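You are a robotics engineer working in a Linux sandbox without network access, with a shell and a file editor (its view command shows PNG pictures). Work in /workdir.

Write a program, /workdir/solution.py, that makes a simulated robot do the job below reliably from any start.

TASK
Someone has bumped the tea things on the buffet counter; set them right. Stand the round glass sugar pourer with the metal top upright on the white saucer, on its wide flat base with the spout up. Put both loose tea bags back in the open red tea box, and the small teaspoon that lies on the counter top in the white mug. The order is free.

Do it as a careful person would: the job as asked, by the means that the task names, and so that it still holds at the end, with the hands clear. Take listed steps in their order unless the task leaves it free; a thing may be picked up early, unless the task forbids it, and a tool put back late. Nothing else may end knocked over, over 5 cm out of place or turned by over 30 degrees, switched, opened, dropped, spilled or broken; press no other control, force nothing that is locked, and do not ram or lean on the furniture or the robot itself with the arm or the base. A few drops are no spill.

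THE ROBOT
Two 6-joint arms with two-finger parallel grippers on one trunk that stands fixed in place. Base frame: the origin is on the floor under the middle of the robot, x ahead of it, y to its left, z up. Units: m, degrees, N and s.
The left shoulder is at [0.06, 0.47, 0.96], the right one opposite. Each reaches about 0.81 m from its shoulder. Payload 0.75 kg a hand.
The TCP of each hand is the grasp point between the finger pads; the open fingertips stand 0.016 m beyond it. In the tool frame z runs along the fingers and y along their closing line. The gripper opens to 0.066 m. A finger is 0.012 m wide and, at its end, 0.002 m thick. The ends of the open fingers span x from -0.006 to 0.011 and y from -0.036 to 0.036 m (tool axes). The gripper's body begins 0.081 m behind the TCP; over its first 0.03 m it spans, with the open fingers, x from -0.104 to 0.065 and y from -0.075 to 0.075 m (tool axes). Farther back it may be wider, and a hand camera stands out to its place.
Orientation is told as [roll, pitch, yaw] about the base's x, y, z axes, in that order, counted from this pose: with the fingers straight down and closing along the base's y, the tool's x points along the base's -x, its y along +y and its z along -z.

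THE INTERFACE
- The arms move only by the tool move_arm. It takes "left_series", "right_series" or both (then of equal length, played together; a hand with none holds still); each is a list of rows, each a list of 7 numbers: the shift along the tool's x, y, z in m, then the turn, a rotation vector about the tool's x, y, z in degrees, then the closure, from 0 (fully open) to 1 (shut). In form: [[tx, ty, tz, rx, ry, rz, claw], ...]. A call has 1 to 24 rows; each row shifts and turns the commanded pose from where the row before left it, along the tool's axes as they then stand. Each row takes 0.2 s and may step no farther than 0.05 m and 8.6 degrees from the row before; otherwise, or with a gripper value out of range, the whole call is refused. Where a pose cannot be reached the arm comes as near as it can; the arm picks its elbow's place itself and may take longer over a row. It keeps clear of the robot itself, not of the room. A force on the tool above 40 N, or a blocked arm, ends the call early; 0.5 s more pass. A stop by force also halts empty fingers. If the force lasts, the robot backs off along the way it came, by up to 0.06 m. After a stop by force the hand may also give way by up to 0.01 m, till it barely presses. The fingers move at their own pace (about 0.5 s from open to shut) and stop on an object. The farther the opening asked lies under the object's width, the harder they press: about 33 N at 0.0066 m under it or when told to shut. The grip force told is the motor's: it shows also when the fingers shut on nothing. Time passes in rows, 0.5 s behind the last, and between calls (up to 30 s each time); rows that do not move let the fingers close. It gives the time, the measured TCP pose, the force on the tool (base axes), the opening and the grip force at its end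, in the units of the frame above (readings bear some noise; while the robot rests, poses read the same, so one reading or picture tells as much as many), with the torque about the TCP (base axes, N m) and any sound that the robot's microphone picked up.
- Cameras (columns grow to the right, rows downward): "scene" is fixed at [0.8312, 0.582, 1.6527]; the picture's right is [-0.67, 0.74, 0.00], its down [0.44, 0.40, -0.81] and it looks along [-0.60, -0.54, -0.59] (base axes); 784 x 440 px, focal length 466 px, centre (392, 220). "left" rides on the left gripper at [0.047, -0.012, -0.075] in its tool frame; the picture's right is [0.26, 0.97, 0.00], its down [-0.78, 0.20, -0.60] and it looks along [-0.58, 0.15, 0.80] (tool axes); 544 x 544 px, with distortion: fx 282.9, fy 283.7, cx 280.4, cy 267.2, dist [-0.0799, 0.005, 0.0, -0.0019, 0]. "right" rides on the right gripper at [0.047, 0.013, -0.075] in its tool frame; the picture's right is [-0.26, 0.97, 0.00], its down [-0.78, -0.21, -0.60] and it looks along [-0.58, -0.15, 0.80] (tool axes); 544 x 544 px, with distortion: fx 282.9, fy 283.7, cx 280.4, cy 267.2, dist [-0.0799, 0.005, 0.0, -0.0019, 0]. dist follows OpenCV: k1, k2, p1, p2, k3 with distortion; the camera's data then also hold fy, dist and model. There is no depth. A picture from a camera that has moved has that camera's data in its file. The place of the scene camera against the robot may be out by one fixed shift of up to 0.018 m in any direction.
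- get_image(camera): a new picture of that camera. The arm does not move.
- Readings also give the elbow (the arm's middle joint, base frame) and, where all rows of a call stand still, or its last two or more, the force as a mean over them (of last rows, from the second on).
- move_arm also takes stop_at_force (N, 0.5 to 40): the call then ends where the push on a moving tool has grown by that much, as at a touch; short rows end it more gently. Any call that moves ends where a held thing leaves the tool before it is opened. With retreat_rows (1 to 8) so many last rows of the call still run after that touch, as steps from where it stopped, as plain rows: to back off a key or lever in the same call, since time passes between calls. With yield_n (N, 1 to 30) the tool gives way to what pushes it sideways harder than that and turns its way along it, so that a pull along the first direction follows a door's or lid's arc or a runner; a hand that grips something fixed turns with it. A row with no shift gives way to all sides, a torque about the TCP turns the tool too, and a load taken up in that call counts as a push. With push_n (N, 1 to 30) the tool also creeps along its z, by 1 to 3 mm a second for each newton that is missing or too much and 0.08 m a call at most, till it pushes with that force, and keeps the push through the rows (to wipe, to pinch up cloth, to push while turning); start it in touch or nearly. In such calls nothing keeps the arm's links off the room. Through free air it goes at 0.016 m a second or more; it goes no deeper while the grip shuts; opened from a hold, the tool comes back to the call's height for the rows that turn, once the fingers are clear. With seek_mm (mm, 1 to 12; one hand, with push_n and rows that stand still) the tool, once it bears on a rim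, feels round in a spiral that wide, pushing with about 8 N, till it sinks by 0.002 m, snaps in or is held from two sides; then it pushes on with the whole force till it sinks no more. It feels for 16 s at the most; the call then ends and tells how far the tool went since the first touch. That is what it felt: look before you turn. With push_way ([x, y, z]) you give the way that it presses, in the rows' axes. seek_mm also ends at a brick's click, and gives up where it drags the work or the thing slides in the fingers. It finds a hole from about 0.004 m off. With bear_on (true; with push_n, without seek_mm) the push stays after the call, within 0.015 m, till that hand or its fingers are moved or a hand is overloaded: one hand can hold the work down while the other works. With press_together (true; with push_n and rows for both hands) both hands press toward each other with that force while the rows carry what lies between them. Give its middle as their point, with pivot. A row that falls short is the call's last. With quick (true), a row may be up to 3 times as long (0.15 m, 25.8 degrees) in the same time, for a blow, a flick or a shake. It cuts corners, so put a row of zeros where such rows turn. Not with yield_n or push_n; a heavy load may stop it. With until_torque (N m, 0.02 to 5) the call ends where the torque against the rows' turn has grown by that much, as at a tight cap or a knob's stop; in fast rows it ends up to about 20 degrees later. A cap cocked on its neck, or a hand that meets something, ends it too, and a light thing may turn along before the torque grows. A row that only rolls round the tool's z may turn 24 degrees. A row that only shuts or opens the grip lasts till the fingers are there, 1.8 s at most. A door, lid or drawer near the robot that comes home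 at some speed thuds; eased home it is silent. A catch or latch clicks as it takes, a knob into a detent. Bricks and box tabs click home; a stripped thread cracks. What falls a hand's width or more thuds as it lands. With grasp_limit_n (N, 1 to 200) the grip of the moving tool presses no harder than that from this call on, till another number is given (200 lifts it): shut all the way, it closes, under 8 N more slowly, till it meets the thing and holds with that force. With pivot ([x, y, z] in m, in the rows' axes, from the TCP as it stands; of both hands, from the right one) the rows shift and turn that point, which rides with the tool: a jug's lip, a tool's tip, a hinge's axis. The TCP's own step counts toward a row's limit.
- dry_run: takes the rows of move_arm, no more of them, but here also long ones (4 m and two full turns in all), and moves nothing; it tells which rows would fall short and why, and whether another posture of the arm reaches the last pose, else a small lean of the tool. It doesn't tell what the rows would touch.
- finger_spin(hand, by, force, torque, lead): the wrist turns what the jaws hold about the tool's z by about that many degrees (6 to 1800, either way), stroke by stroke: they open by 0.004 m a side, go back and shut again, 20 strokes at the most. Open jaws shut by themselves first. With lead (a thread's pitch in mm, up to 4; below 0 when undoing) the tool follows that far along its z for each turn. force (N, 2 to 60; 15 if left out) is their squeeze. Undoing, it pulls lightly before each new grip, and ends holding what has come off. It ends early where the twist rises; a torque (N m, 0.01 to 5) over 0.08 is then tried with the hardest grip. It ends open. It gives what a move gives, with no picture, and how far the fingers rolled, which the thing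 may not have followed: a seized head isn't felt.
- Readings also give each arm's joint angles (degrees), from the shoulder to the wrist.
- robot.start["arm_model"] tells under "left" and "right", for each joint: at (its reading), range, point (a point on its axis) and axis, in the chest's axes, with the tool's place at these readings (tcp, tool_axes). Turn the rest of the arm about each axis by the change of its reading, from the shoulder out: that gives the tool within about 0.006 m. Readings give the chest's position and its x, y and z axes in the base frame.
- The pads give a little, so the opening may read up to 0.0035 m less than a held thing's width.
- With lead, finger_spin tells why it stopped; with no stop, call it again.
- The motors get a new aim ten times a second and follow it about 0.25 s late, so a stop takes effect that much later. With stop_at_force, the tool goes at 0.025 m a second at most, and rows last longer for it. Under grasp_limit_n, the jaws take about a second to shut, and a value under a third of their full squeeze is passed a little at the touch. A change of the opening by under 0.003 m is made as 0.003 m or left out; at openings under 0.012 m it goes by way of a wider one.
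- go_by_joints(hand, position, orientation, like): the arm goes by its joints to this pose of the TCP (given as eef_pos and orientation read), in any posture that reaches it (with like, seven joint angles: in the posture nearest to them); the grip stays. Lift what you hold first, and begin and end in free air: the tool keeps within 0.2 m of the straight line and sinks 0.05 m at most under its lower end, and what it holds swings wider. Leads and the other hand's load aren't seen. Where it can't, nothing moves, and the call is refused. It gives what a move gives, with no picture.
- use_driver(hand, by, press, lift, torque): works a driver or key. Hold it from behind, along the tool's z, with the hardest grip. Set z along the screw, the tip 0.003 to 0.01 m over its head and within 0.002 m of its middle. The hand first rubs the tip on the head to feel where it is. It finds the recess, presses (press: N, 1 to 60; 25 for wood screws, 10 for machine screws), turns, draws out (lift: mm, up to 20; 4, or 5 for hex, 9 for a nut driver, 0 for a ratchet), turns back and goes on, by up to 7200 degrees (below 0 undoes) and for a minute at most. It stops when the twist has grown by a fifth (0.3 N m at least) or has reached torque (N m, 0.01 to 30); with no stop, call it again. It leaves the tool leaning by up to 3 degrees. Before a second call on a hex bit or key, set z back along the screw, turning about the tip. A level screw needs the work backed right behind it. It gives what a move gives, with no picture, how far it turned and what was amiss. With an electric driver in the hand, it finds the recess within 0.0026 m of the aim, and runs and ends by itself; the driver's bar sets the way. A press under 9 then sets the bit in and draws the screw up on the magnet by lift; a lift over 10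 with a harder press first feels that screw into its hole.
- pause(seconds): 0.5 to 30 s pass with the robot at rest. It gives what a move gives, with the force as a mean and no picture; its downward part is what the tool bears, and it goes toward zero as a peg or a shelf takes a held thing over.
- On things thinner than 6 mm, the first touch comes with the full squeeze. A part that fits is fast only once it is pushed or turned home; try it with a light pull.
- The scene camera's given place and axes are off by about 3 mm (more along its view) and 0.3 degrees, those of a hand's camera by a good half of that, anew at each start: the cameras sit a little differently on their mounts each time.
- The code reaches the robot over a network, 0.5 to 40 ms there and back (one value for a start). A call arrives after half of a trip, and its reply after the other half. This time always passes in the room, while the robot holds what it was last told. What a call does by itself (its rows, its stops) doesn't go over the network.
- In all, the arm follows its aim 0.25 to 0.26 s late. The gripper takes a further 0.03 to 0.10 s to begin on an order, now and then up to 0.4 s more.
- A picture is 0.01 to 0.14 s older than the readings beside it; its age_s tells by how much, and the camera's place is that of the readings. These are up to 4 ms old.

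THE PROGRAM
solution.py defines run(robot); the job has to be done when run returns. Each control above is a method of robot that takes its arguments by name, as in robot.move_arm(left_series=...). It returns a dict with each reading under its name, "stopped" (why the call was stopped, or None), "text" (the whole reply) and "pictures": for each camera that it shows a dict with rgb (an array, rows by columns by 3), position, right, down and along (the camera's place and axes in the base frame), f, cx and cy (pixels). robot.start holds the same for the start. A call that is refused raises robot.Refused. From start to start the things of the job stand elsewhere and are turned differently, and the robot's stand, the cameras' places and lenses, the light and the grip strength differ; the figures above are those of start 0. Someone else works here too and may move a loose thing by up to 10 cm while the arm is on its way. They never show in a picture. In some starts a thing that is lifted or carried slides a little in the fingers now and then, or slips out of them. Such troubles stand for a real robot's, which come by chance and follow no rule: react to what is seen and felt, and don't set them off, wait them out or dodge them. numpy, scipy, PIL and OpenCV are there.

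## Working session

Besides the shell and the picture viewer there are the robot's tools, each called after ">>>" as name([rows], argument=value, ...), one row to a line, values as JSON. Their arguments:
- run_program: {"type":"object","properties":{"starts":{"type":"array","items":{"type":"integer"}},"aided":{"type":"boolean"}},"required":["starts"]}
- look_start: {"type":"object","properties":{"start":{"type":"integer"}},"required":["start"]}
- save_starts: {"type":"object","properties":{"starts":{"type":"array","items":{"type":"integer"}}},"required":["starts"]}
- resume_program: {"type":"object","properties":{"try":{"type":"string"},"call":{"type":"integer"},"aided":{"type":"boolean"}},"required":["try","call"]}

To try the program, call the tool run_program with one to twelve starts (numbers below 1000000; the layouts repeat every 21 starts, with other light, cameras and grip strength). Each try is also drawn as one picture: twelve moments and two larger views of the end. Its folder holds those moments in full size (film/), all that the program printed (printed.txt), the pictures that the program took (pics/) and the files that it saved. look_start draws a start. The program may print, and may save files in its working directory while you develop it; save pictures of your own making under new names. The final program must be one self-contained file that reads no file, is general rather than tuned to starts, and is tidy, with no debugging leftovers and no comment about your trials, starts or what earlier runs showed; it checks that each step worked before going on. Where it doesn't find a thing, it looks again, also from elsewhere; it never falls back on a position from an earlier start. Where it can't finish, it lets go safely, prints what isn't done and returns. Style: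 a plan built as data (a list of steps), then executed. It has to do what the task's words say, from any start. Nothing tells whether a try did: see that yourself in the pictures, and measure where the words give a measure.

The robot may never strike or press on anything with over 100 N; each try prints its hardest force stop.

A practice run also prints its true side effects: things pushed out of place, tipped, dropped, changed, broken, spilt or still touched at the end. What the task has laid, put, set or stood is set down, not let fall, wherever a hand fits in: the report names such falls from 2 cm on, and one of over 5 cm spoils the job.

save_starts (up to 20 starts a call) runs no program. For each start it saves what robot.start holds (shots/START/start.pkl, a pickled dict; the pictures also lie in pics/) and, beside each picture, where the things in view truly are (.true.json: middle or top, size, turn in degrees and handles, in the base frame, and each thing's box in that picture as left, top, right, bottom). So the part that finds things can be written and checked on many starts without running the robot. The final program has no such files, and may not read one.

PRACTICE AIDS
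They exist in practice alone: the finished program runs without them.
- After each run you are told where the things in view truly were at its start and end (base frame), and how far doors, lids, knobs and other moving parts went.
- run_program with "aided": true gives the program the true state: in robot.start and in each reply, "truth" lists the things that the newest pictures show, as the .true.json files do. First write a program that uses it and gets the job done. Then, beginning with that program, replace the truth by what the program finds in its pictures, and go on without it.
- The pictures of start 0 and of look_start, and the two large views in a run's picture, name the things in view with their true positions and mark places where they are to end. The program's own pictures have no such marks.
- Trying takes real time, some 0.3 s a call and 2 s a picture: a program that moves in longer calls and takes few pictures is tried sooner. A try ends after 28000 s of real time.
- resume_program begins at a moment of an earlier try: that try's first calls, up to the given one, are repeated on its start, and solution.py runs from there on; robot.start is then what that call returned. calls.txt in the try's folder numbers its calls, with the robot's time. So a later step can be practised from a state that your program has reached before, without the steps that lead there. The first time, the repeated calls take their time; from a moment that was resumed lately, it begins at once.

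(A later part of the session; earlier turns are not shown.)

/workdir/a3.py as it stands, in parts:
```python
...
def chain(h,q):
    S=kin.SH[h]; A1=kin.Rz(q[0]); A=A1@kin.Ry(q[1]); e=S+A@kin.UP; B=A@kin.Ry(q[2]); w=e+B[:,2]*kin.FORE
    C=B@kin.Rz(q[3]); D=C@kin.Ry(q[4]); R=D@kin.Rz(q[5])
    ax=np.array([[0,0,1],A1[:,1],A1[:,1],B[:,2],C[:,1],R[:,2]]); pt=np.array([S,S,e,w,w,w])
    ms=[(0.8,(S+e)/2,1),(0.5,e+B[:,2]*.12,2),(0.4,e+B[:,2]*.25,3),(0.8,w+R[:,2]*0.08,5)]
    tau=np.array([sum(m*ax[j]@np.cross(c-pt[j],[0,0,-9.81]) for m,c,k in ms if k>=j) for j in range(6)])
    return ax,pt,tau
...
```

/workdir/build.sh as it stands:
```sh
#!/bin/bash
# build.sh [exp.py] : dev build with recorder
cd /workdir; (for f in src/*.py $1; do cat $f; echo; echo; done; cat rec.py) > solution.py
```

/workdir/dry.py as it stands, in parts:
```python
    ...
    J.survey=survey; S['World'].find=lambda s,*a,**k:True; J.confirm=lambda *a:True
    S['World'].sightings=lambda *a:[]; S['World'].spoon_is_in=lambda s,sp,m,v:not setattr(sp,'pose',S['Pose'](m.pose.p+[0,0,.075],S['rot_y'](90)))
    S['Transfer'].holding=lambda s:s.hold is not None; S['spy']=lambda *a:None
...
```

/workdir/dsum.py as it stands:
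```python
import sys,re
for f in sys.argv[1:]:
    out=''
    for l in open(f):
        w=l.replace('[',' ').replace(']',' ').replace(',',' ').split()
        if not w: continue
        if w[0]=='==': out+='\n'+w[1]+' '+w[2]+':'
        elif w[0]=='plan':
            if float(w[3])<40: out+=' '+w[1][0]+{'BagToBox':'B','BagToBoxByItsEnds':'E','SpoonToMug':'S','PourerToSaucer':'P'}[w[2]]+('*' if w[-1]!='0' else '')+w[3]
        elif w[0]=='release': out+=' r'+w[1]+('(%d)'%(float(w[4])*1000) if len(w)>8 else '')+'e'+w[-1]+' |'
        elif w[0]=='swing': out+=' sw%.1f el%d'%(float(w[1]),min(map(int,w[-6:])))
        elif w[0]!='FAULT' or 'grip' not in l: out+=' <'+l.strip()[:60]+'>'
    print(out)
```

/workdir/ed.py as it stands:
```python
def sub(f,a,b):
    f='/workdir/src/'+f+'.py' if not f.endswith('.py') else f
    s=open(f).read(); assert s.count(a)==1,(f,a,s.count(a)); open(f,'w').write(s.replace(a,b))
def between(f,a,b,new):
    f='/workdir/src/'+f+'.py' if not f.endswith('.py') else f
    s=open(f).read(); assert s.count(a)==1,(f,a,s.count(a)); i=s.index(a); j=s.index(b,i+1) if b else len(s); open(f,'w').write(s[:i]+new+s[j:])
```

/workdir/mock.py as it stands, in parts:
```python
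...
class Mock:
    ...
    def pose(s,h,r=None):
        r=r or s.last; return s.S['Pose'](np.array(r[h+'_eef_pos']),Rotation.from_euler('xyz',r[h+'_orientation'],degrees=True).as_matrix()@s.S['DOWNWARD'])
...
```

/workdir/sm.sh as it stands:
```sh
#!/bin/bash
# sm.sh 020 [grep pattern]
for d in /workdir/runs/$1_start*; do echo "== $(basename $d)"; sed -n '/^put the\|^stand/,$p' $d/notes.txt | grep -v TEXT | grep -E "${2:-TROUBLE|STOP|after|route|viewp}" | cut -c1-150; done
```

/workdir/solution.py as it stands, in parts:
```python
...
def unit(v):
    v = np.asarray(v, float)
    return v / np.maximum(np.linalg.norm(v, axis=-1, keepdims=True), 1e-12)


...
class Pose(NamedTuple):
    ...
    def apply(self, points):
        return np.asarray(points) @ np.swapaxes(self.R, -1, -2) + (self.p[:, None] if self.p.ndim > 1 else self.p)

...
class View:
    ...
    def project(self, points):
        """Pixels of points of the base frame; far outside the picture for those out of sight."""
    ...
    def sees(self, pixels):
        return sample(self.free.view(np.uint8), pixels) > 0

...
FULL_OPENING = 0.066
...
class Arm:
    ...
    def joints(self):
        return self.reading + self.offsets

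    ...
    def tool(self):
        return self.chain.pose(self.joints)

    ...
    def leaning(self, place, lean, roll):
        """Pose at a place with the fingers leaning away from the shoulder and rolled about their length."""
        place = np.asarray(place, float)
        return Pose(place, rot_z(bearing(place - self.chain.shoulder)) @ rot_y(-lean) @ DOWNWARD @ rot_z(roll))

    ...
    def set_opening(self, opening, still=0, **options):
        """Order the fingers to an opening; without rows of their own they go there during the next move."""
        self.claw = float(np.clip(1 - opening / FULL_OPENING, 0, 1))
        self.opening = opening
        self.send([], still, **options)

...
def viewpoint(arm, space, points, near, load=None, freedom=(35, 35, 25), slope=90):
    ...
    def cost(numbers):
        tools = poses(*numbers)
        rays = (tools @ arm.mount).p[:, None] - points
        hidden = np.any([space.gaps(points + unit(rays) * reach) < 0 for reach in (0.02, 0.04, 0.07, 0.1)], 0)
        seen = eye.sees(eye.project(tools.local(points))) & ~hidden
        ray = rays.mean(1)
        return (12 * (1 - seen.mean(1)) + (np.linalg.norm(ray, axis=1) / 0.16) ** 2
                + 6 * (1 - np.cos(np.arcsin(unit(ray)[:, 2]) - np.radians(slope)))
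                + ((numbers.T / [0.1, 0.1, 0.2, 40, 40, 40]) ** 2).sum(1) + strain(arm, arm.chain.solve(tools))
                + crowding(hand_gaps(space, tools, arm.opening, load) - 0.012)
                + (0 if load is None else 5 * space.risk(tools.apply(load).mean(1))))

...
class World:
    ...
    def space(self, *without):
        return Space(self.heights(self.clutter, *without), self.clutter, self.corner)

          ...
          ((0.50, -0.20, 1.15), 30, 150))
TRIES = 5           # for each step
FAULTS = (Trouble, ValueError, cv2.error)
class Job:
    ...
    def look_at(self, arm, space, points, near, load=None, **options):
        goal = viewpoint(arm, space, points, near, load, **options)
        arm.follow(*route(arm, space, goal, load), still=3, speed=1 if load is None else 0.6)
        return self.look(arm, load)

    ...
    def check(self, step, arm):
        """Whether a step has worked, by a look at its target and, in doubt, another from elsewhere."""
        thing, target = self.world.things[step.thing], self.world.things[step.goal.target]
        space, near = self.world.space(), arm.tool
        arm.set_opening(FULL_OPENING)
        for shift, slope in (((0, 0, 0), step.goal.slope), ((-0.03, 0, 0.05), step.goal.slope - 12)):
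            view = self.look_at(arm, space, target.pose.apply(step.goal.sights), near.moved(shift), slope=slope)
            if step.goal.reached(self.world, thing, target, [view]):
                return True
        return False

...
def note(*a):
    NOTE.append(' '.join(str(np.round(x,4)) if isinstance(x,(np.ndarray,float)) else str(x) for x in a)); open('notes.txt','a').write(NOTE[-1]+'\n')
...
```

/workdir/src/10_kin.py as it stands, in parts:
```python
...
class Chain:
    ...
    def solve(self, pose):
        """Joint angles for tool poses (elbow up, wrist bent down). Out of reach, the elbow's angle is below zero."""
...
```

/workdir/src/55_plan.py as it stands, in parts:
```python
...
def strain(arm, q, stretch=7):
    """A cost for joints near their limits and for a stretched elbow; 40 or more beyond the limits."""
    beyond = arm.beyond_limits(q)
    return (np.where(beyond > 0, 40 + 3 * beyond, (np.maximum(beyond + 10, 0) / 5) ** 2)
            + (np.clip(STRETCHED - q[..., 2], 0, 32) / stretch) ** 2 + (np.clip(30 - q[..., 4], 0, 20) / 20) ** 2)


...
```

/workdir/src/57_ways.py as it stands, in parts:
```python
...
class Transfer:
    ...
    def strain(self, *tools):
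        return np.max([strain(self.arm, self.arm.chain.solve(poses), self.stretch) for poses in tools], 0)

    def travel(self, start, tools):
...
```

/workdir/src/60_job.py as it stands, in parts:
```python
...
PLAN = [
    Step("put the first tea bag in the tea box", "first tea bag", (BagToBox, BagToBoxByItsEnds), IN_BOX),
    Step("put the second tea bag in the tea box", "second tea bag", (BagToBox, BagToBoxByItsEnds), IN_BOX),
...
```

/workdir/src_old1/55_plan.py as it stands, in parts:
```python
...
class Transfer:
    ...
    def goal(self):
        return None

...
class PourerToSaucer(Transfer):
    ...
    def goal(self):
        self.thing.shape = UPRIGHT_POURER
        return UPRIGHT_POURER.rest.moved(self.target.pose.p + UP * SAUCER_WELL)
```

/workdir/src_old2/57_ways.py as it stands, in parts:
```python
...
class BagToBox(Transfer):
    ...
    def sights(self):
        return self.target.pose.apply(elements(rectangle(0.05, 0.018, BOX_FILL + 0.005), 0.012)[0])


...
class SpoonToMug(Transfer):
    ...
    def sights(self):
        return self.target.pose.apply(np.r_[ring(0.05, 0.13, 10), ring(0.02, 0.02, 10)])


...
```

```bash
cd /workdir && cat /tmp/bash_jobs.1000/d3ca81ac5d31/std* | cut -c1-330
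```

```text
 <Not done: put the teaspoon in the mug (the teaspoon is not s>
21 75s: lB3.9 r1.9(8)e65 | lB3.2 r1.6(1)e64 | rS5.0 r1.6(4)e108 | <FAULT the teaspoon is not seen at the mug> rS6.7 r2.4(4)e108 | <FAULT the teaspoon is not seen at the mug> rP7.3 sw0.8 el55 r0.3e63 | rS5.8 r2.4(4)e108 | <FAULT the teaspoon is not seen at the mug> rS5.9 r2.3(4)e109 | <FAULT the teaspoon is not seen at the mug> r
22 36s: lB2.9 r1.2(0)e80 | lB3.3 r1.5(0)e78 | rS2.5 r1.5(4)e95 | lP5.6 sw1.7 el53 r0.8e103 |
23 68s: lB15.2 <escape [-0.0087 -0.0051  0.002 ] 4.1733 6.2861> r6.4(19)e56 | lB7.3 r6.5(27)e56 | rS2.1 r1.5(4)e108 | <FAULT the teaspoon is not seen at the mug> rS6.3 r2.3(4)e95 | rP6.6 sw2.0 el53 r0.7e86 | <viewpoint 11.6844 [-0.0024  0.0034  0.0061  3.6345  1.9229 ->
24 153s: lB8.1 lE19.5 rE32.2 r6.5(36)e64 | lB8.3 lE16.5 r7.2(38)e65 | rS3.2 <escape [-0.01    0.0001  0.002 ] 2.0753 4.817> r1.4(4)e111 | <FAULT the teaspoon is not seen at the mug> rS8.7 r2.3(4)e104 | <FAULT the teaspoon is not seen at the mug> rP16.7 rP*16.7 sw2.5 el49 r0.5e62 | <viewpoint 10.7526 [-0.0119 -0.0037  0.0076  0.0
25 69s: lB11.3 lE23.0 rB25.3 r7.7(42)e58 | <viewpoint 8.5781 [ -0.0093  -0.0609   0.0024 -10.8306  34.50> <viewpoint 9.1483 [ -0.0111  -0.0104   0.0025 -29.7722  33.31> lB7.2 r5.6(31)e66 | rS5.1 <escape [-0.01   0.     0.002] 3.1197 15.7301> r3.7(11)e104 | <FAULT the teaspoon is not seen at the mug> rS8.1 lS21.1 r2.5(5)e105 | rP
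26 144s: lB13.4 rE27.1 r10.8(42)e57 | <viewpoint 9.5289 [ -0.1025   0.0672   0.0043  -1.9358   7.74> lE26.5 lE*26.5 r33.3(0)e56 | <TROUBLE the second tea bag needs another grip 32> <free place [0.4567 0.1603 0.903 ] [0.4511 0.2522 0.903 ] [ 0> lB15.4 lE32.4 r12.0(42)e56 | <viewpoint 9.6683 [ -0.0987   0.0695   0.0006  -1.3633  1
27 99s: lB12.2 lE35.6 rB9.5 rE17.4 <escape [-0.0051 -0.0088  0.002 ] 2.6485 3.3349> r4.1(24)e61 | <viewpoint 7.7563 [ -0.0477  -0.0285   0.0172 -13.5606  17.33> lB12.4 lE26.3 rE24.0 r10.0(41)e62 | <viewpoint 7.8111 [  0.051    0.082    0.0195 -10.2262   5.26> <viewpoint 7.7672 [-0.0128  0.0198  0.0023 -5.5536  3.0132 11> rS5.1 <
28 38s: lB4.8 r3.4(21)e66 | lB2.9 r1.2(4)e63 | rS1.9 r1.6(4)e81 | lP2.4 sw1.1 el55 r0.8e93 | <viewpoint 10.6038 [ 0.013   0.0005  0.0051 14.2586  2.1709  > <Not done: put the teaspoon in the mug (the teaspoon is not s>
29 152s: lB9.1 lE26.1 rB8.4 rE16.9 <escape [-0.     -0.0101  0.002 ] 2.0974 2.1664> r4.5(28)e62 | lE20.3 lE*20.3 r10.6(42)e54 | rS1.9 r1.5(4)e113 | <FAULT the teaspoon is not seen at the mug> rS5.7 r2.1(4)e102 | <FAULT the teaspoon is not seen at the mug> rP12.7 sw1.3 el55 r0.3e79 | rS5.6 r2.1(4)e103 | <FAULT the teaspoon is not
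30 112s: lB8.0 lE23.4 rB19.6 r6.6(36)e60 | <viewpoint 8.0827 [-0.0755 -0.014   0.0042 23.708  17.9369  8> lB12.1 lE20.2 r8.2(17)e51 | <viewpoint 7.51 [-0.0606  0.0284  0.0092  7.7435 13.8522 -4.9> rS23.4 rS*23.4 <escape [-0.0433 -0.0249  0.002 ] 8.19 17.7927> r73.0(16)e101 | <TROUBLE the teaspoon needs another grip 53> <free pla
31 34s: lB3.1 r1.1(1)e73 | lB3.4 r1.4(0)e69 | rS2.7 r1.5(4)e93 | lP1.6 sw0.8 el55 r0.5e90 | <viewpoint 9.5335 [  0.02     0.0244   0.0101 -11.3049   2.74>

32 91s: lB9.0 r7.4(42)e62 | lB8.1 lE18.6 rE27.9 r6.7(38)e63 | rS2.9 r1.4(4)e109 | rP23.3 sw2.6 el52 r0.6e79 | <viewpoint 11.4813 [ 0.0042 -0.0284  0.0033 12.2816  2.7432 ->
33 59s: lB4.2 r2.7(11)e64 | lB3.9 r2.0(6)e64 | rS5.7 r2.3(4)e102 | <FAULT the teaspoon is not seen at the mug> rS9.0 lS36.3 r2.4(4)e93 | rP24.0 lP16.7 sw4.4 el54 r1.0e91 | <viewpoint 11.5831 [ -0.0154   0.0284   0.0121 -15.7936   2.5>
34 63s: lB7.5 r5.5(26)e63 | lB10.5 lE17.5 <escape [-0.0087  0.005   0.002 ] 2.0277 2.2832> r6.3(25)e63 | rS2.0 r1.6(4)e120 | rP3.5 sw0.8 el55 r0.3e63 | <Not done: put the teaspoon in the mug (the teaspoon is not s>
35 116s: lB7.1 r6.2(37)e65 | lB6.7 r5.7(28)e58 | <viewpoint 7.2774 [ -0.0241   0.0106   0.0113 -28.0616   4.32> rS10.5 lS22.8 <escape [-0.0086  0.0055  0.0019] 4.18 4.3184> r4.5(15)e99 | <viewpoint 7.7676 [ -0.0949   0.0068   0.0047  22.3438  27.81> <viewpoint 7.4362 [ -0.0153   0.0588   0.0014  -5.9998  33.96> <FAULT the teaspo
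36 75s: lB3.0 r1.2(2)e64 | lB4.0 r1.3(2)e67 | rS2.1 r1.5(4)e115 | <FAULT the teaspoon is not seen at the mug> rS6.0 r2.2(4)e103 | <FAULT the teaspoon is not seen at the mug> rP15.3 lP19.2 sw2.2 el52 r0.7e76 | <viewpoint 11.5621 [-0.0184  0.0121  0.0094 -5.0894  2.8733 -> rS5.9 r2.3(4)e103 | <FAULT the teaspoon is not seen at the
37 62s: lB8.1 lE17.1 rB25.5 r7.2(41)e62 | <viewpoint 7.4403 [ -0.0286  -0.0903   0.0134 -17.0053  33.06> <viewpoint 7.8377 [ -0.0054  -0.0157   0.0213 -18.3585  34.78> lB6.9 r5.2(30)e65 | rS5.3 <escape [-0.005   0.0089  0.002 ] 2.9822 3.553> r2.0(4)e95 | rP30.9 lP39.4 sw2.1 el51 r0.5e63 | <viewpoint 8.9756 [-0.0207 -0.0751  0.00
38 135s: lB15.6 lE26.2 r11.7(42)e54 | <viewpoint 8.2565 [ -0.0476   0.0206   0.003  -10.6988   4.36> <viewpoint 9.4 [-0.1119  0.0153  0.0024 19.2754 14.5169 12.21> lB16.6 lE26.4 lB*16.6 lE*26.4 <escape [-0.0088 -0.005   0.002 ] 2.6538 4.0274> r11.7(42)e56 | <viewpoint 7.7907 [ -0.0581   0.0222   0.0044 -11.3617   6.27> <viewpoin
39 42s: lB3.9 r2.1(1)e64 | lB4.2 r1.9(1)e63 | rS5.8 <escape [-0.0088  0.0054  0.002 ] 2.4061 2.4971> r1.5(4)e74 | <viewpoint 8.5707 [ -0.0461  -0.0259   0.0037 -17.892   34.38> <FAULT the teaspoon is not seen at the mug> rS7.2 r2.3(4)e78 | lP5.8 sw1.7 el55 r0.6e88 | <viewpoint 10.1672 [ 0.0076 -0.0097  0.0108  4.0861  2.1246 -> 
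40 79s: lB4.0 r2.2(1)e66 | lB2.7 r1.0(0)e64 | rS13.7 lS6.6 <escape [-0.0086  0.0054  0.002 ] 2.0749 3.6972> r2.8(4)e59 | <viewpoint 14.364 [  0.0298   0.0194   0.0511  -0.595  -13.34> <viewpoint 9.9556 [-0.0085 -0.0011  0.0008 -5.9102 22.7744  5> <viewpoint 13.3367 [  0.0507   0.0063   0.0247  -2.4879 -10.6> <FAULT the teaspoon 
41 159s: lB9.8 lE26.7 rE31.4 r8.2(42)e63 | <viewpoint 9.0551 [ -0.0792   0.0568   0.0033   4.779    6.10> lB10.1 lE27.1 r9.1(34)e62 | <viewpoint 9.2672 [ -0.0999   0.0668   0.0006  -6.947    7.47> rS20.9 rS*7.6 rP19.7 rP*19.5 sw4.9 el45 <TROUBLE the right arm cannot go straight there 52> <free place [ 0.6305 -0.035   0.9675] [ 0
```

```bash
cd /workdir && python3 - <<'E'
from ed import *
sub('/workdir/dry.py',"S['World'].spoon_is_in=lambda s,sp,m,v:not setattr(sp,'pose',S['Pose'](m.pose.p+[0,0,.075],S['rot_y'](90)))","S['spoon_in']=lambda m,v:S['Find'](1,S['Pose'](m.p+[0,0,.075],S['rot_y'](90))); S['nearby']=lambda s,p,*a:S['Find'](1,p)")
sub('57_ways','''        return np.max([strain(self.arm, self.arm.chain.solve(poses), self.stretch) for poses in tools], 0)
''','''        """The cost of going through some poses in turn; high where a joint would have to whirl round."""
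        q = np.array([self.arm.chain.solve(poses) for poses in tools])
        return strain(self.arm, q, self.stretch).max(0) + (np.abs(np.diff(q, axis=0)).max((0, -1), initial=0) / 45) ** 2
''')
E
./build.sh; export OMP_NUM_THREADS=1 OPENBLAS_NUM_THREADS=1; (python3 dry.py 41 40 > /tmp/d1.txt 2>&1 & python3 dry.py 26 35 > /tmp/d2.txt 2>&1; wait); python3 dsum.py /tmp/d1.txt /tmp/d2.txt | sed -E 's/<(viewpoint|escape) ([^>]*)>//g'
```

```text
 <Not done: put the teaspoon in the mug (the teaspoon is not s>
41 151s: lB9.9 lE26.8 rE31.4 r8.2(38)e63 |  lB10.4 lE27.1 r9.6(42)e56 | rS20.5 rS*8.0 rP19.7 rP*19.8 sw5.1 el46 r1.3e61 | rS7.9 r5.6(15)e110 |    <FAULT the teaspoon is not seen at the mug> rS5.2  r4.0(11)e119 |    <FAULT the teaspoon is not seen at the mug> rS5.0  r3.4(8)e106 |    <FAULT the teaspoon is not seen at the mug> rS5.1  r3.3(8)e108 |    <FAULT the teaspoon is not seen at the mug> rS4.2  r2.8(5)e107 |    <FAULT the teaspoon is not seen at the mug> <Not done: put the teaspoon in the mug (the teaspoon is not s>
40 76s: lB4.6 r2.1(0)e68 | lB2.6 r1.2(1)e68 | rS14.3 lS6.8  r3.0(5)e60 |    <FAULT the teaspoon is not seen at the mug> rS3.0  r1.9(4)e118 |    <FAULT the teaspoon is not seen at the mug> lP1.5 sw0.8 el55 r0.5e92 |  rS3.3  r2.0(4)e118 |    <FAULT the teaspoon is not seen at the mug> rS3.4  r2.0(4)e119 |    <FAULT the teaspoon is not seen at the mug> rS4.0  r2.3(4)e122 |    <FAULT the teaspoon is not seen at the mug>

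26 151s: lB14.5 rE27.1 r11.5(42)e57 |  lE26.5 lE*26.5 r34.1(8)e57 | <TROUBLE the second tea bag needs another grip 31> <free place [0.4567 0.1609 0.903 ] [0.4511 0.2522 0.903 ] [ 0> lB15.3 lE32.4 r11.6(42)e57 |  rS3.7 r1.6(4)e117 | rP8.1 sw2.2 el53 r0.6e82 | 
35 49s: lB7.4 r5.8(27)e59 | lB6.9 r6.7(37)e65 |  rS10.6 lS22.8  r4.5(15)e75 |  rP35.0 lP25.1 sw6.0 el44 r1.1e89 | 
```

```bash
cd /workdir && python3 - <<'E'
from ed import *
between('60_job','        space, near = self.world.space(), arm.tool\n','            if step.goal.reached','''        space, sights = self.world.space(), target.pose.apply(step.goal.sights)
        arm.set_opening(FULL_OPENING)
        for near in (arm.tool, arm.leaning(arm.tool.p, 20, np.clip(arm.joints[5], -140, 140))):
            view = self.look_at(arm, space, sights, near, freedom=(50, 75, 50), slope=step.goal.slope)
            note('  check view',unit(view.pose.p-sights.mean(0)).round(2),round(np.linalg.norm(view.pose.p-sights.mean(0)),2),view.sees(view.project(sights)).mean())  #dbg
''')
sub('55_plan','((numbers.T / [0.1, 0.1, 0.2, 40, 40, 40]) ** 2).sum(1) + strain(arm, arm.chain.solve(tools))','((numbers.T / [0.1, 0.1, 0.2, *np.maximum(freedom, 40)]) ** 2).sum(1) + strain(arm, arm.chain.solve(tools))')
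E
./build.sh; sed -i "s/S\['Find'\](1,S\['Pose'\](m.p+/S['Find'](float(os.environ.get('SC',1)),S['Pose'](m.p+/" dry.py; sed -i 's/^TRIES = 5 /TRIES = 1 /' solution.py; export OMP_NUM_THREADS=1 OPENBLAS_NUM_THREADS=1 ONLY=spoon G='check view|FAULT the r|FAULT the l' SC=0; (python3 dry.py 41 40 21 22 > /tmp/d1.txt 2>&1 & python3 dry.py 26 35 28 37 > /tmp/d2.txt 2>&1; wait); cat /tmp/d1.txt /tmp/d2.txt | grep -v "Not done"; ./build.sh
```

```text
== 41 14s
  check view [-0.26  0.22  0.94] 0.18 1.0
  check view [-0.13  0.04  0.99] 0.18 1.0
== 40 14s
  check view [-0.73  0.18  0.66] 0.2 1.0
  check view [-0.15  0.21  0.97] 0.2 1.0
== 21 8s
  check view [-0.22  0.25  0.94] 0.19 0.9545
  check view [-0.09  0.12  0.99] 0.2 0.9545
== 22 8s
  check view [ 0.13 -0.05  0.99] 0.19 1.0
  check view [-0.1  -0.1   0.99] 0.19 0.9545
== 26 8s
  check view [-0.25 -0.04  0.97] 0.2 0.8636
  check view [-0.17 -0.04  0.99] 0.2 0.9091
== 35 14s
  check view [-0.15  0.3   0.94] 0.19 0.9545
  check view [-0.05  0.14  0.99] 0.19 0.9091
== 28 8s
  check view [-0.07 -0.34  0.94] 0.18 1.0
  check view [ 0.04 -0.31  0.95] 0.19 1.0
== 37 8s
  check view [-0.16  0.02  0.99] 0.19 1.0
  check view [-0.14 -0.11  0.98] 0.19 0.9545
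```

>>> run_program(starts=[1055,1059,1070,1058,1064,1067], aided=true)

```text
start 1055: the program ran to its end; ended at 698 s after 245 calls; force stops 0; side effects: none; picture: runs/022_start1055/film.png
truly, at the start (base frame, m): sugar pourer middle [0.591, -0.181, 0.931], turned 170.0 degrees; saucer middle [0.439, -0.096, 0.91], turned -96.0 degrees; tea bag middle [0.469, 0.055, 0.905], turned 67.0 degrees; tea box middle [0.604, 0.032, 0.939], turned -4.0 degrees; tea bag middle [0.444, 0.258, 0.905], turned 18.0 degrees; teaspoon middle [0.467, -0.208, 0.907], turned -4.0 degrees; mug middle [0.429, -0.313, 0.947], turned -143.0 degrees; walnut half middle [0.53, 0.462, 0.974], turned -178.0 degrees; walnut half middle [0.531, 0.444, 0.965], turned -108.0 degrees; walnut half middle [0.535, 0.489, 0.965], turned -15.0 degrees; walnut half middle [0.545, 0.496, 0.977], turned -158.0 degrees; walnut half middle [0.539, 0.539, 0.978], turned 18.0 degrees; walnut half middle [0.543, 0.391, 0.975], turned -87.0 degrees; walnut half middle [0.534, 0.395, 0.962], turned -169.0 degrees; walnut half middle [0.544, 0.529, 0.965], turned 143.0 degrees; walnut half middle [0.536, 0.438, 0.951], turned 89.0 degrees
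truly, at the end (base frame, m): sugar pourer middle [0.44, -0.095, 0.974], turned -105.0 degrees; saucer middle [0.439, -0.096, 0.91], turned -96.0 degrees; tea box middle [0.604, 0.032, 0.939], turned -4.0 degrees; mug middle [0.429, -0.313, 0.947], turned -143.0 degrees; walnut half middle [0.53, 0.462, 0.974], turned -178.0 degrees; walnut half middle [0.531, 0.444, 0.965], turned -108.0 degrees; walnut half middle [0.535, 0.489, 0.965], turned -15.0 degrees; walnut half middle [0.545, 0.496, 0.977], turned -158.0 degrees; walnut half middle [0.539, 0.539, 0.978], turned 18.0 degrees; walnut half middle [0.543, 0.391, 0.975], turned -87.0 degrees; walnut half middle [0.534, 0.395, 0.962], turned -169.0 degrees; walnut half middle [0.544, 0.529, 0.965], turned 143.0 degrees; walnut half middle [0.536, 0.438, 0.951], turned 89.0 degrees; walnut half middle [0.56, 0.52, 0.979], turned 19.0 degrees; walnut half middle [0.558, 0.435, 0.969], turned 124.0 degrees; walnut half middle [0.553, 0.465, 0.954], turned 37.0 degrees

start 1059: the program ran to its end; ended at 871 s after 339 calls; force stops 1, the hardest at 40 N; side effects: none; picture: runs/022_start1059/film.png
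truly, at the start (base frame, m): sugar pourer middle [0.583, -0.133, 0.931], turned 14.0 degrees; saucer middle [0.447, -0.041, 0.91], turned -179.0 degrees; tea bag middle [0.421, 0.101, 0.905], turned -66.0 degrees; tea box middle [0.632, 0.084, 0.939], turned -3.0 degrees; tea bag middle [0.389, 0.276, 0.905], turned -147.0 degrees; teaspoon middle [0.42, -0.13, 0.907], turned -152.0 degrees; mug middle [0.443, -0.282, 0.947], turned -77.0 degrees; walnut half middle [0.472, 0.511, 0.974], turned -176.0 degrees; walnut half middle [0.474, 0.492, 0.965], turned -105.0 degrees; walnut half middle [0.488, 0.44, 0.975], turned -85.0 degrees; walnut half middle [0.479, 0.443, 0.962], turned -167.0 degrees; walnut half middle [0.486, 0.545, 0.977], turned -156.0 degrees; walnut half middle [0.476, 0.538, 0.965], turned -13.0 degrees; walnut half middle [0.479, 0.486, 0.951], turned 92.0 degrees; walnut half middle [0.501, 0.484, 0.969], turned 126.0 degrees; walnut half middle [0.481, 0.452, 0.949], turned 119.0 degrees
truly, at the end (base frame, m): sugar pourer middle [0.447, -0.041, 0.974], turned -78.0 degrees; saucer middle [0.447, -0.041, 0.91], turned -179.0 degrees; tea box middle [0.632, 0.084, 0.939], turned -3.0 degrees; teaspoon middle [0.436, -0.278, 0.965], turned 131.0 degrees; mug middle [0.432, -0.291, 0.947], turned -69.0 degrees; walnut half middle [0.472, 0.511, 0.974], turned -176.0 degrees; walnut half middle [0.474, 0.492, 0.965], turned -105.0 degrees; walnut half middle [0.488, 0.44, 0.975], turned -85.0 degrees; walnut half middle [0.479, 0.443, 0.962], turned -167.0 degrees; walnut half middle [0.486, 0.545, 0.977], turned -156.0 degrees; walnut half middle [0.476, 0.538, 0.965], turned -13.0 degrees; walnut half middle [0.479, 0.486, 0.951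], turned 92.0 degrees; walnut half middle [0.501, 0.484, 0.969], turned 126.0 degrees; walnut half middle [0.477, 0.587, 0.978], turned 21.0 degrees; walnut half middle [0.499, 0.465, 0.96], turned -48.0 degrees; walnut half middle [0.494, 0.514, 0.954], turned 39.0 degrees

start 1070: the program ran to its end; ended at 994 s after 394 calls; force stops 0; side effects: none; picture: runs/022_start1070/film.png
truly, at the start (base frame, m): sugar pourer middle [0.615, -0.058, 0.93], turned 162.0 degrees; saucer middle [0.487, -0.02, 0.91], turned -95.0 degrees; tea bag middle [0.457, 0.098, 0.905], turned -101.0 degrees; tea box middle [0.612, 0.09, 0.939], turned -5.0 degrees; tea bag middle [0.451, 0.247, 0.905], turned -107.0 degrees; teaspoon middle [0.556, -0.139, 0.907], turned 169.0 degrees; mug middle [0.405, -0.241, 0.947], turned -93.0 degrees; walnut half middle [0.542, 0.521, 0.974], turned -179.0 degrees; walnut half middle [0.543, 0.502, 0.965], turned -108.0 degrees; walnut half middle [0.554, 0.45, 0.975], turned -88.0 degrees; walnut half middle [0.545, 0.454, 0.962], turned -170.0 degrees; walnut half middle [0.547, 0.548, 0.965], turned -16.0 degrees; walnut half middle [0.548, 0.497, 0.951], turned 89.0 degrees; walnut half middle [0.548, 0.463, 0.949], turned 116.0 degrees; walnut half middle [0.558, 0.555, 0.977], turned -159.0 degrees; walnut half middle [0.569, 0.494, 0.969], turned 123.0 degrees
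truly, at the end (base frame, m): sugar pourer middle [0.487, -0.009, 0.976], turned -75.0 degrees; saucer middle [0.487, -0.02, 0.91], turned -95.0 degrees; tea box middle [0.612, 0.09, 0.939], turned -5.0 degrees; tea bag middle [0.581, 0.081, 0.93]; teaspoon middle [0.635, -0.127, 0.907], turned -122.0 degrees; mug middle [0.405, -0.241, 0.947], turned -93.0 degrees; walnut half middle [0.542, 0.521, 0.974], turned -179.0 degrees; walnut half middle [0.543, 0.502, 0.965], turned -108.0 degrees; walnut half middle [0.554, 0.45, 0.975], turned -88.0 degrees; walnut half middle [0.545, 0.454, 0.962], turned -170.0 degrees; walnut half middle [0.547, 0.548, 0.965], turned -16.0 degrees; walnut half middle [0.548, 0.497, 0.951], turned 89.0 degrees; walnut half middle [0.558, 0.555, 0.977], turned -159.0 degrees; walnut half middle [0.569, 0.494, 0.969], turned 123.0 degrees; walnut half middle [0.567, 0.475, 0.96], turned -51.0 degrees; walnut half middle [0.552, 0.598, 0.978], turned 18.0 degrees
Not done: put the teaspoon in the mug (no hand gets at the teaspoon).

start 1058: the program ran to its end; ended at 490 s after 184 calls; force stops 0; side effects: none; picture: runs/022_start1058/film.png
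truly, at the start (base frame, m): sugar pourer middle [0.575, -0.198, 0.93], turned -22.0 degrees; saucer middle [0.412, -0.113, 0.91], turned 5.0 degrees; tea bag middle [0.337, 0.072, 0.905], turned 81.0 degrees; tea box middle [0.517, 0.028, 0.939], turned -1.0 degrees; tea bag middle [0.34, 0.251, 0.905], turned -19.0 degrees; teaspoon middle [0.325, -0.308, 0.907], turned -94.0 degrees; mug middle [0.417, -0.347, 0.947], turned -175.0 degrees; walnut half middle [0.422, 0.454, 0.974], turned -175.0 degrees; walnut half middle [0.435, 0.488, 0.977], turned -156.0 degrees; walnut half middle [0.427, 0.531, 0.978], turned 21.0 degrees; walnut half middle [0.425, 0.481, 0.965], turned -12.0 degrees; walnut half middle [0.424, 0.435, 0.965], turned -105.0 degrees; walnut half middle [0.449, 0.513, 0.979], turned 21.0 degrees; walnut half middle [0.463, 0.5, 0.986], turned -61.0 degrees; walnut half middle [0.432, 0.521, 0.965], turned 145.0 degrees; walnut half middle [0.451, 0.428, 0.969], turned 127.0 degrees
truly, at the end (base frame, m): sugar pourer middle [0.416, -0.129, 0.977], turned 55.0 degrees; saucer middle [0.412, -0.113, 0.91], turned 5.0 degrees; tea box middle [0.517, 0.028, 0.939], turned -1.0 degrees; teaspoon middle [0.438, -0.325, 0.97], turned -106.0 degrees; mug middle [0.417, -0.347, 0.947], turned -175.0 degrees; walnut half middle [0.422, 0.454, 0.974], turned -175.0 degrees; walnut half middle [0.435, 0.488, 0.977], turned -156.0 degrees; walnut half middle [0.427, 0.531, 0.978], turned 21.0 degrees; walnut half middle [0.425, 0.481, 0.965], turned -12.0 degrees; walnut half middle [0.424, 0.435, 0.965], turned -105.0 degrees; walnut half middle [0.449, 0.513, 0.979], turned 21.0 degrees; walnut half middle [0.463, 0.5, 0.986], turned -61.0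 degrees; walnut half middle [0.432, 0.521, 0.965], turned 145.0 degrees; walnut half middle [0.451, 0.428, 0.969], turned 127.0 degrees; walnut half middle [0.438, 0.383, 0.975], turned -85.0 degrees; walnut half middle [0.431, 0.476, 0.949], turned 57.0 degrees

start 1064: the program ran to its end; ended at 993 s after 411 calls; force stops 5, the hardest at 40 N; side effects: none; picture: runs/022_start1064/film.png
truly, at the start (base frame, m): sugar pourer middle [0.546, -0.042, 0.93], turned 178.0 degrees; saucer middle [0.445, 0.03, 0.91], turned -1.0 degrees; tea bag middle [0.409, 0.178, 0.905], turned -47.0 degrees; tea box middle [0.53, 0.171, 0.939], turned 3.0 degrees; tea bag middle [0.346, 0.323, 0.905], turned -90.0 degrees; teaspoon middle [0.41, -0.093, 0.907], turned 178.0 degrees; mug middle [0.441, -0.198, 0.947], turned -47.0 degrees; walnut half middle [0.422, 0.519, 0.975], turned -80.0 degrees; walnut half middle [0.413, 0.521, 0.962], turned -161.0 degrees; walnut half middle [0.403, 0.569, 0.965], turned -100.0 degrees; walnut half middle [0.4, 0.588, 0.974], turned -170.0 degrees; prune middle [0.422, 0.411, 0.957], turned -145.0 degrees; walnut half middle [0.414, 0.531, 0.949], turned 124.0 degrees; walnut half middle [0.431, 0.565, 0.969], turned 132.0 degrees; walnut half middle [0.431, 0.545, 0.96], turned -43.0 degrees; prune middle [0.409, 0.387, 0.948], turned -106.0 degrees
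truly, at the end (base frame, m): sugar pourer middle [0.432, 0.036, 0.974], turned -95.0 degrees; saucer middle [0.439, 0.032, 0.91], turned 0.0 degrees; tea bag middle [0.559, 0.166, 0.926]; tea box middle [0.53, 0.171, 0.939], turned 3.0 degrees; teaspoon middle [0.443, -0.188, 0.967], turned 159.0 degrees; mug middle [0.441, -0.198, 0.947], turned -47.0 degrees; walnut half middle [0.422, 0.519, 0.975], turned -80.0 degrees; walnut half middle [0.413, 0.521, 0.962], turned -161.0 degrees; walnut half middle [0.4, 0.588, 0.974], turned -170.0 degrees; walnut half middle [0.403, 0.569, 0.965], turned -100.0 degrees; prune middle [0.422, 0.411, 0.957], turned -145.0 degrees; walnut half middle [0.431, 0.565, 0.969], turned 132.0 degrees; walnut half middle [0.431, 0.545, 0.96], turned -43.0 degrees; prune middle [0.409, 0.387, 0.948], turned -106.0 degrees; walnut half middle [0.449, 0.517, 0.962], turned -169.0 degrees; walnut half middle [0.409, 0.565, 0.951], turned 97.0 degrees

start 1067: the program ran to its end; ended at 1185 s after 420 calls; force stops 0; side effects: none; picture: runs/022_start1067/film.png
truly, at the start (base frame, m): sugar pourer middle [0.613, -0.111, 0.931], turned 168.0 degrees; saucer middle [0.49, 0.026, 0.91], turned 102.0 degrees; tea bag middle [0.464, 0.169, 0.905], turned -99.0 degrees; tea box middle [0.686, 0.088, 0.939], turned -173.0 degrees; tea bag middle [0.48, 0.272, 0.905], turned 178.0 degrees; teaspoon middle [0.453, -0.128, 0.907], turned 173.0 degrees; mug middle [0.452, -0.265, 0.947], turned -169.0 degrees; walnut half middle [0.58, 0.535, 0.974], turned 179.0 degrees; walnut half middle [0.59, 0.463, 0.975], turned -90.0 degrees; walnut half middle [0.581, 0.467, 0.962], turned -172.0 degrees; walnut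 half middle [0.58, 0.516, 0.965], turned -110.0 degrees; walnut half middle [0.584, 0.476, 0.949], turned 114.0 degrees; walnut half middle [0.586, 0.51, 0.951], turned 87.0 degrees; prune middle [0.571, 0.357, 0.957], turned -155.0 degrees; prune middle [0.554, 0.335, 0.948], turned -116.0 degrees; walnut half middle [0.586, 0.561, 0.965], turned -17.0 degrees
truly, at the end (base frame, m): sugar pourer middle [0.491, 0.023, 0.974], turned -125.0 degrees; saucer middle [0.49, 0.026, 0.91], turned 102.0 degrees; tea box middle [0.686, 0.088, 0.939], turned -173.0 degrees; tea bag middle [0.644, 0.071, 0.927]; teaspoon middle [0.48, -0.279, 0.97], turned 129.0 degrees; mug middle [0.452, -0.265, 0.947], turned -169.0 degrees; walnut half middle [0.58, 0.535, 0.974], turned 179.0 degrees; walnut half middle [0.59, 0.463, 0.975], turned -90.0 degrees; walnut half middle [0.581, 0.467, 0.962], turned -172.0 degrees; walnut half middle [0.58, 0.516, 0.965], turned -110.0 degrees; walnut half middle [0.586, 0.51, 0.951], turned 87.0 degrees; prune middle [0.571, 0.356, 0.957], turned -155.0 degrees; prune middle [0.554, 0.335, 0.948], turned -116.0 degrees; walnut half middle [0.586, 0.561, 0.965], turned -17.0 degrees; walnut half middle [0.597, 0.568, 0.977], turned -161.0 degrees; walnut half middle [0.607, 0.506, 0.969], turned 122.0 degrees
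```

```bash
cd /workdir; ./sm.sh 022 '^put|^stand|TROUBLE|FAULT|MOVED|STOPPED|after' | sed 's/the commanded pose is now.*//; s/stopped in row/row/; s/ in the tea box//' | grep -v "^FAULT the \(left\|right\) arm stopped\|^TROUBLE the \(left\|right\) arm stopped"
```

```text
== 022_start1055
put the first tea bag 35
TROUBLE the first tea bag needs another grip 47
FAULT the first tea bag needs another grip
put the first tea bag 92
   after off target [ 16.  -1. -28.] tilt None call 136
put the second tea bag 137
   after off target [ 16.  -1. -28.] tilt None call 157
put the teaspoon in the mug 158
   after off target [20. 22. 71.] tilt 68 call 182
stand the sugar pourer on the saucer 183
   after off target [ 1.  1. 64.] tilt 0 call 210
== 022_start1058
put the first tea bag 35
   after off target [ -4.   0. -31.] tilt None call 61
put the second tea bag 62
   after off target [ -4.   0. -31.] tilt None call 88
put the teaspoon in the mug 89
   after off target [ 1. 21. 70.] tilt 66 call 113
stand the sugar pourer on the saucer 114
   after off target [  4. -16.  67.] tilt 7 call 149
== 022_start1059
put the first tea bag 35
   after off target [ 18.  -8. -15.] tilt None call 55
put the second tea bag 56
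   after off target [ 12.  -4. -26.] tilt None call 80
put the teaspoon in the mug 81
TROUBLE the teaspoon needs another grip 93
FAULT the teaspoon needs another grip
put the teaspoon in the mug 136
  MOVED teaspoon [ -9. -67.   0.] call 136
  STOPPED call 149 row 1 (right hand): the force on the tool passed its limit at 40 N (the readings are from after the stop); the commanded
FAULT the fingers do not catch the teaspoon
stand the sugar pourer on the saucer 225
   after off target [ 0.  0. 64.] tilt 0 call 256
put the teaspoon in the mug 257
   after off target [ 7. -8. 65.] tilt 58 call 304
== 022_start1064
put the first tea bag 35
   after off target [-11.   1. -28.] tilt None call 56
put the second tea bag 57
   after off target [-10.   1. -29.] tilt None call 81
put the teaspoon in the mug 82
TROUBLE the teaspoon has slipped out 94
FAULT the teaspoon has slipped out
put the teaspoon in the mug 132
TROUBLE the teaspoon has slipped out 158
FAULT the teaspoon has slipped out
stand the sugar pourer on the saucer 196
  STOPPED call 211 row 4 (left hand): the force on the tool passed its limit at 40 N (the readings are from after the stop); the commanded 
  STOPPED call 212 row 5 (left hand): the force on the tool passed its limit at 40 N (the readings are from after the stop); the commanded 
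  STOPPED call 213 row 5 (left hand): the force on the tool passed its limit at 40 N (the readings are from after the stop); the commanded 
  STOPPED call 215 row 5 (left hand): the force on the tool passed its limit at 40 N (the readings are from after the stop); the commanded 
  STOPPED call 216 row 6 (left hand): the force on the tool passed its limit at 40 N (the readings are from after the stop); the commanded 
stand the sugar pourer on the saucer 264
  STOPPED call 278 row 4 (left hand): the held thing left the tool; 
put the teaspoon in the mug 325
   after off target [17.  0. 67.] tilt 60 call 345
stand the sugar pourer on the saucer 346
   after off target [-7.  4. 64.] tilt 0 call 376
== 022_start1067
put the first tea bag 35
TROUBLE the first tea bag needs another grip 45
FAULT the first tea bag needs another grip
put the first tea bag 89
TROUBLE the first tea bag needs another grip 99
FAULT the first tea bag needs another grip
put the second tea bag 143
TROUBLE the second tea bag needs another grip 153
FAULT the second tea bag needs another grip
put the second tea bag 197
TROUBLE the second tea bag needs another grip 219
FAULT the second tea bag needs another grip
put the teaspoon in the mug 264
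   after off target [  6. -19.  70.] tilt 66 call 287
stand the sugar pourer on the saucer 288
   after off target [ 1. -3. 64.] tilt 0 call 317
put the first tea bag 318
   after off target [  4.   2. -28.] tilt None call 343
put the second tea bag 344
   after off target [  4.   2. -28.] tilt None call 385
== 022_start1070
put the first tea bag 35
   after off target [ 30.  -2. -26.] tilt None call 57
put the second tea bag 58
   after off target [ 30.  -2. -26.] tilt None call 82
put the teaspoon in the mug 83
stand the sugar pourer on the saucer 83
   after off target [ 0. 11. 66.] tilt 4 call 116
put the teaspoon in the mug 117
TROUBLE the mug is not where it was 146
FAULT the mug is not where it was
put the teaspoon in the mug 192
TROUBLE the mug is not where it was 213
FAULT the mug is not where it was
put the teaspoon in the mug 260
TROUBLE the mug is not where it was 286
  STOPPED call 289 row 6 (right hand): the held thing left the tool; 
FAULT the mug is not where it was
put the teaspoon in the mug 327
FAULT no hand gets at the teaspoon
put the teaspoon in the mug 361
FAULT no hand gets at the teaspoon
```

```bash
cd /workdir && n(){ sed -n "/$2/,/$3/p" runs/022_start$1/notes.txt | grep -v "TEXT" | sed 's/the commanded pose is now.*//; s/array//; s/  */ /g' | cut -c1-150; }; n 1070 "^put the teaspoon in the mug 117" FAULT; n 1070 "^put the teaspoon in the mug 260" FAULT; echo; n 1067 "^put the first tea bag in the tea box 35" FAULT;  n 1067 "^put the first tea bag in the tea box 89" FAULT; n 1067 "^put the first tea bag in the tea box 318" after; n 1055 "^put the first tea bag in the tea box 35" FAULT
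```

```text
put the teaspoon in the mug 117
 plan right SpoonToMug 7.8 [ -0.043 26.436 -3.321 0.029 180. ] 0
 find teaspoon 2.98 (([ 0.558, -0.144, 0.9 ]), 168) [0.0016 0.0071]
 confirm teaspoon 0.2749 [0.0012 0.4845]
 down [ 0.4 -0.4 1.9] [2.8 2. 5.8] 51
 shut 0.007 33.0 [ 0.1 -0.6 0.2]
 lifted true-expected [-2. 4. 7.] tilt 5 op 0.007
 release 4.9 [ -0.01 0.006 0.014 130.613 -10.183 11.641] el 94
 viewpoint 13.0907 [ 0.0438 -0.024 0.0174 10.1727 -9.2834 -10.7823]
 find mug 0 
 viewpoint 14.1826 [ 0.0387 0.0084 0.0012 15.213 -13.3681 -14.3436]
 find mug 0 
 viewpoint 13.7052 [ 0.0559 -0.0285 0.0001 9.6288 -13.2654 -9.5489]
 find mug 0 
 viewpoint 13.5409 [ 0.0091 -0.0253 0.0038 0.4413 -13.2289 0.3374]
 find mug 0 
TROUBLE the mug is not where it was 146
 free place [ 0.5453 -0.1372 0.903 ] [ 0.5581 -0.1445 0.903 ] [ 0.0148 44.3667]
 set [-0.7 -0.3 0.6] 0.007 [6.7 2.9 6.5]
 set true-expected [-2. 2. 5.] tilt 6 op 0.007
FAULT the mug is not where it was
put the teaspoon in the mug 260
 plan right SpoonToMug 6.4 [ -0.043 24.086 0.369 0.03 180. ] 0
 find teaspoon 2.61 (([ 0.541, -0.142, 0.903]), -143) [0.0014 0.1382]
 confirm teaspoon 0.2478 [0.0009 1.0486]
 down [-0.9 0.7 2.1] [5.7 4.4 6.2] 56
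 shut 0.007 32.9 [-0.5 0.8 0.3]
 lifted true-expected [-2. 5. 3.] tilt 1 op 0.007
 release 4.7 [ -0.012 0.002 0.011 136.766 -6.622 11.474] el 97
 viewpoint 13.1122 [ 0.0412 -0.0313 0.0212 10.1727 -10.647 -6.1625]
 find mug 0 
 viewpoint 14.1762 [ 0.0413 0.0078 0.0003 19.8855 -16.2934 -14.5508]
 find mug 0 
 viewpoint 13.7185 [ 0.0603 -0.0276 0.0006 11.1147 -15.3583 -9.2899]
 find mug 0 
 viewpoint 13.5864 [ 0.0137 -0.0248 0.0032 -0.8732 -12.6019 -0.732 ]
 find mug 0 
TROUBLE the mug is not where it was 286
 free place [ 0.5428 -0.1422 0.903 ] [ 0.5411 -0.1418 0.903 ] [0.0018 2.7839]
 STOPPED call 289 stopped in row 6 (right hand): the held thing left the tool; 
FAULT the mug is not where it was

put the first tea bag in the tea box 35
 plan left BagToBox 18.1 [0.001 5.987 0.096 0.066 0. ] 0
 plan left BagToBoxByItsEnds 26.2 [ 0.002 11.572 0.214 0.066 0. ] 0
 plan right BagToBox 368.6 [ 0.016 44.886 -3.974 0.062 180. ] 0
 plan right BagToBoxByItsEnds 216.7 [ 0.002 44.577 3.993 0.066 180. ] 0
 plan left BagToBox 18.1 [0.001 5.987 0.096 0.066 0. ] 3
 plan left BagToBoxByItsEnds 26.2 [ 0.002 11.572 0.214 0.066 0. ] 3
 plan right BagToBox 368.6 [ 0.016 44.886 -3.974 0.062 180. ] 3
 plan right BagToBoxByItsEnds 216.7 [ 0.002 44.577 3.993 0.066 180. ] 3
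 find first tea bag 2.77 (([0.465, 0.172, 0.9 ]), 171) [0.0014 0.2934]
 confirm first tea bag 0.55 [0.0003 0.1643]
 down [1.1 0.5 2.1] [ 2.3 -1. 5.6] 78
 shut 0.0022 15.3 [1.1 1. 0.6]
 lifted true-expected [-0. -1. 14.] tilt None op 0.0022
 release 42.2 [ -0.029 -0.002 0.03 139.97 48.927 -43.725] el 62
TROUBLE the first tea bag needs another grip 45
 free place [0.4846 0.1605 0.903 ] [0.465 0.1716 0.903 ] [0.0225 6.8015]
 set [0.9 1.3 0.2] 0.0022 [ 4.6 -3.1 6.2]
 set true-expected [-1. -2. 14.] tilt None op 0.0022
FAULT the first tea bag needs another grip
put the first tea bag in the tea box 89
 plan left BagToBox 24.3 [ 0.003 14.47 0.212 0.066 0. ] 0
 plan left BagToBoxByItsEnds 33.5 [ 0.002 15.865 2.67 0.066 0. ] 0
 plan right BagToBox 388.2 [ 0.016 44.886 -3.974 0.062 180. ] 0
 plan right BagToBoxByItsEnds 228.9 [ 0.002 44.983 3.996 0.066 180. ] 0
 plan left BagToBox 24.3 [ 0.003 14.47 0.212 0.066 0. ] 3
 plan left BagToBoxByItsEnds 33.5 [ 0.002 15.865 2.67 0.066 0. ] 3
 plan right BagToBox 388.2 [ 0.016 44.886 -3.974 0.062 180. ] 3
 plan right BagToBoxByItsEnds 228.9 [ 0.002 44.983 3.996 0.066 180. ] 3
 find first tea bag 1.36 (([0.486, 0.167, 0.903]), 168) [0.0014 1.8392]
 confirm first tea bag 0.266 [0.0001 0.5983]
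 down [ 0.8 -0.8 2.1] [ 2.8 -2.7 6.6] 81
 shut 0.0029 14.8 [ 0.1 -0.8 0.3]
 lifted true-expected [-1. -3. 8.] tilt None op 0.0027
 release 39.8 [ -0.028 -0.002 0.018 -40.033 -69.73 44.858] el 60
TROUBLE the first tea bag needs another grip 99
 free place [0.4888 0.1645 0.903 ] [0.4859 0.1672 0.903 ] [0.004 5.6302]
 set [1.8 0.6 0.6] 0.0025 [ 2.6 -2.9 6.6]
 set true-expected [-2. -3. 7.] tilt None op 0.0025
FAULT the first tea bag needs another grip
put the first tea bag in the tea box 318
 plan left BagToBox 19.6 [ 0.015 26.186 3.537 0.059 0. ] 0
 plan left BagToBoxByItsEnds 39.5 [ -0.002 14.333 2.443 0.066 180. ] 0
 plan right BagToBox 448.6 [ 0.016 44.764 -4. 0.063 180. ] 0
 plan right BagToBoxByItsEnds 265.6 [ 0.001 44.964 3.989 0.066 180. ] 0
 plan left BagToBox 14.7 [ 0.012 24.464 3.622 0.065 0. ] 1
 plan left BagToBoxByItsEnds 39.5 [ -0.002 14.333 2.443 0.066 180. ] 1
 plan right BagToBox 448.5 [ 0.012 44.944 -3.997 0.066 180. ] 1
 plan right BagToBoxByItsEnds 265.6 [ 0.001 44.964 3.989 0.066 180. ] 1
 find first tea bag 1.22 (([0.489, 0.159, 0.903]), 163) [0.0034 3.484 ]
 confirm first tea bag 0.2793 [0.0007 1.8499]
 down [0.3 1.3 0.5] [ 2.8 -1.8 6.4] 96
 shut 0.0022 15.1 [-0.7 0.9 -1. ]
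 lifted true-expected [-1. -0. 5.] tilt None op 0.0022
 release 11.2 [ -0.029 -0.01 0.042 -40.103 -83.823 15.344] el 57
 viewpoint 8.1613 [ -0.0439 0.0336 0.0037 -21.0353 6.8437 9.5515]
 find tea box 2.7 (([0.69 , 0.088, 0.9 ]), 6) [0.0035 0.4758]
 above true-expected [-5. 5. 2.] tilt None op 0.0021
 confirm tea box 0.3511 [0.004 2.7585]
 set [-1.2 -0.6 3. ] 0.0019 [ 4. -3.2 6.4]
 set true-expected [-5. 2. 0.] tilt None op 0.0019
 viewpoint 9.092 [-0.104 0.0155 0.0143 22.4354 15.2514 25.2985]
 check view [-0.78 0.1 0.62] 0.3 1.0
 find tea box 2.27 (([0.694, 0.087, 0.9 ]), 6) [0.0039 0.4947]
 after off target [ 4. 2. -28.] tilt None call 343
put the first tea bag in the tea box 35
 plan left BagToBox 74.5 [ 0.016 44.49 -3.998 0.054 180. ] 0
 plan left BagToBoxByItsEnds 26.5 [ 0.002 33.072 -0.112 0.066 180. ] 0
 plan right BagToBox 510.4 [ -0.016 -44.951 -3.955 0.05 0. ] 0
 plan right BagToBoxByItsEnds 410.6 [ 0.002 44.99 -3.819 0.066 180. ] 0
 plan left BagToBox 74.5 [ 0.016 44.49 -3.998 0.054 180. ] 3
 plan left BagToBoxByItsEnds 26.5 [ 0.002 33.072 -0.112 0.066 180. ] 3
 plan right BagToBox 510.4 [ -0.016 -44.951 -3.955 0.05 0. ] 3
 plan right BagToBoxByItsEnds 410.6 [ 0.002 44.99 -3.819 0.066 180. ] 3
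 find first tea bag 2.21 (([0.464, 0.309, 0.9 ]), 108) [0.0573 2.3602]
 plan left BagToBox 90.1 [ 0.016 19.283 -3.989 0.05 180. ] 0
 plan left BagToBoxByItsEnds 31.3 [ 0.002 44.981 0.045 0.066 180. ] 0
 plan right BagToBox 779.2 [ -0.016 -44.988 -3.956 0.051 0. ] 0
 plan right BagToBoxByItsEnds 540.5 [ 0.002 44.922 -3.972 0.066 180. ] 0
 find first tea bag 2.85 (([0.464, 0.309, 0.9 ]), 107) [0.0003 0.7703]
 confirm first tea bag 0.448 [0.0011 1.1293]
 down [ 0.9 -0.9 2. ] [ 1.4 -3.3 7.3] 121
 shut 0.0024 16.1 [-0.2 0.3 -0.2]
 escape [-0.0087 0.005 0.002 ] 2.0114 2.3547
 lifted true-expected [-8. 6. 12.] tilt None op 0.0024
 release 27.2 [ 0.027 0.007 0. 104.156 -64.109 44.978] el 59
TROUBLE the first tea bag needs another grip 47
 free place [0.4536 0.1752 0.903 ] [0.4636 0.3094 0.903 ] [ 0.1346 31.8333]
 set [ 0.3 -1.3 1.4] 0.0024 [ 1.8 -4. 5.8]
 set true-expected [-5. 6. 12.] tilt None op 0.0024
FAULT the first tea bag needs another grip
```

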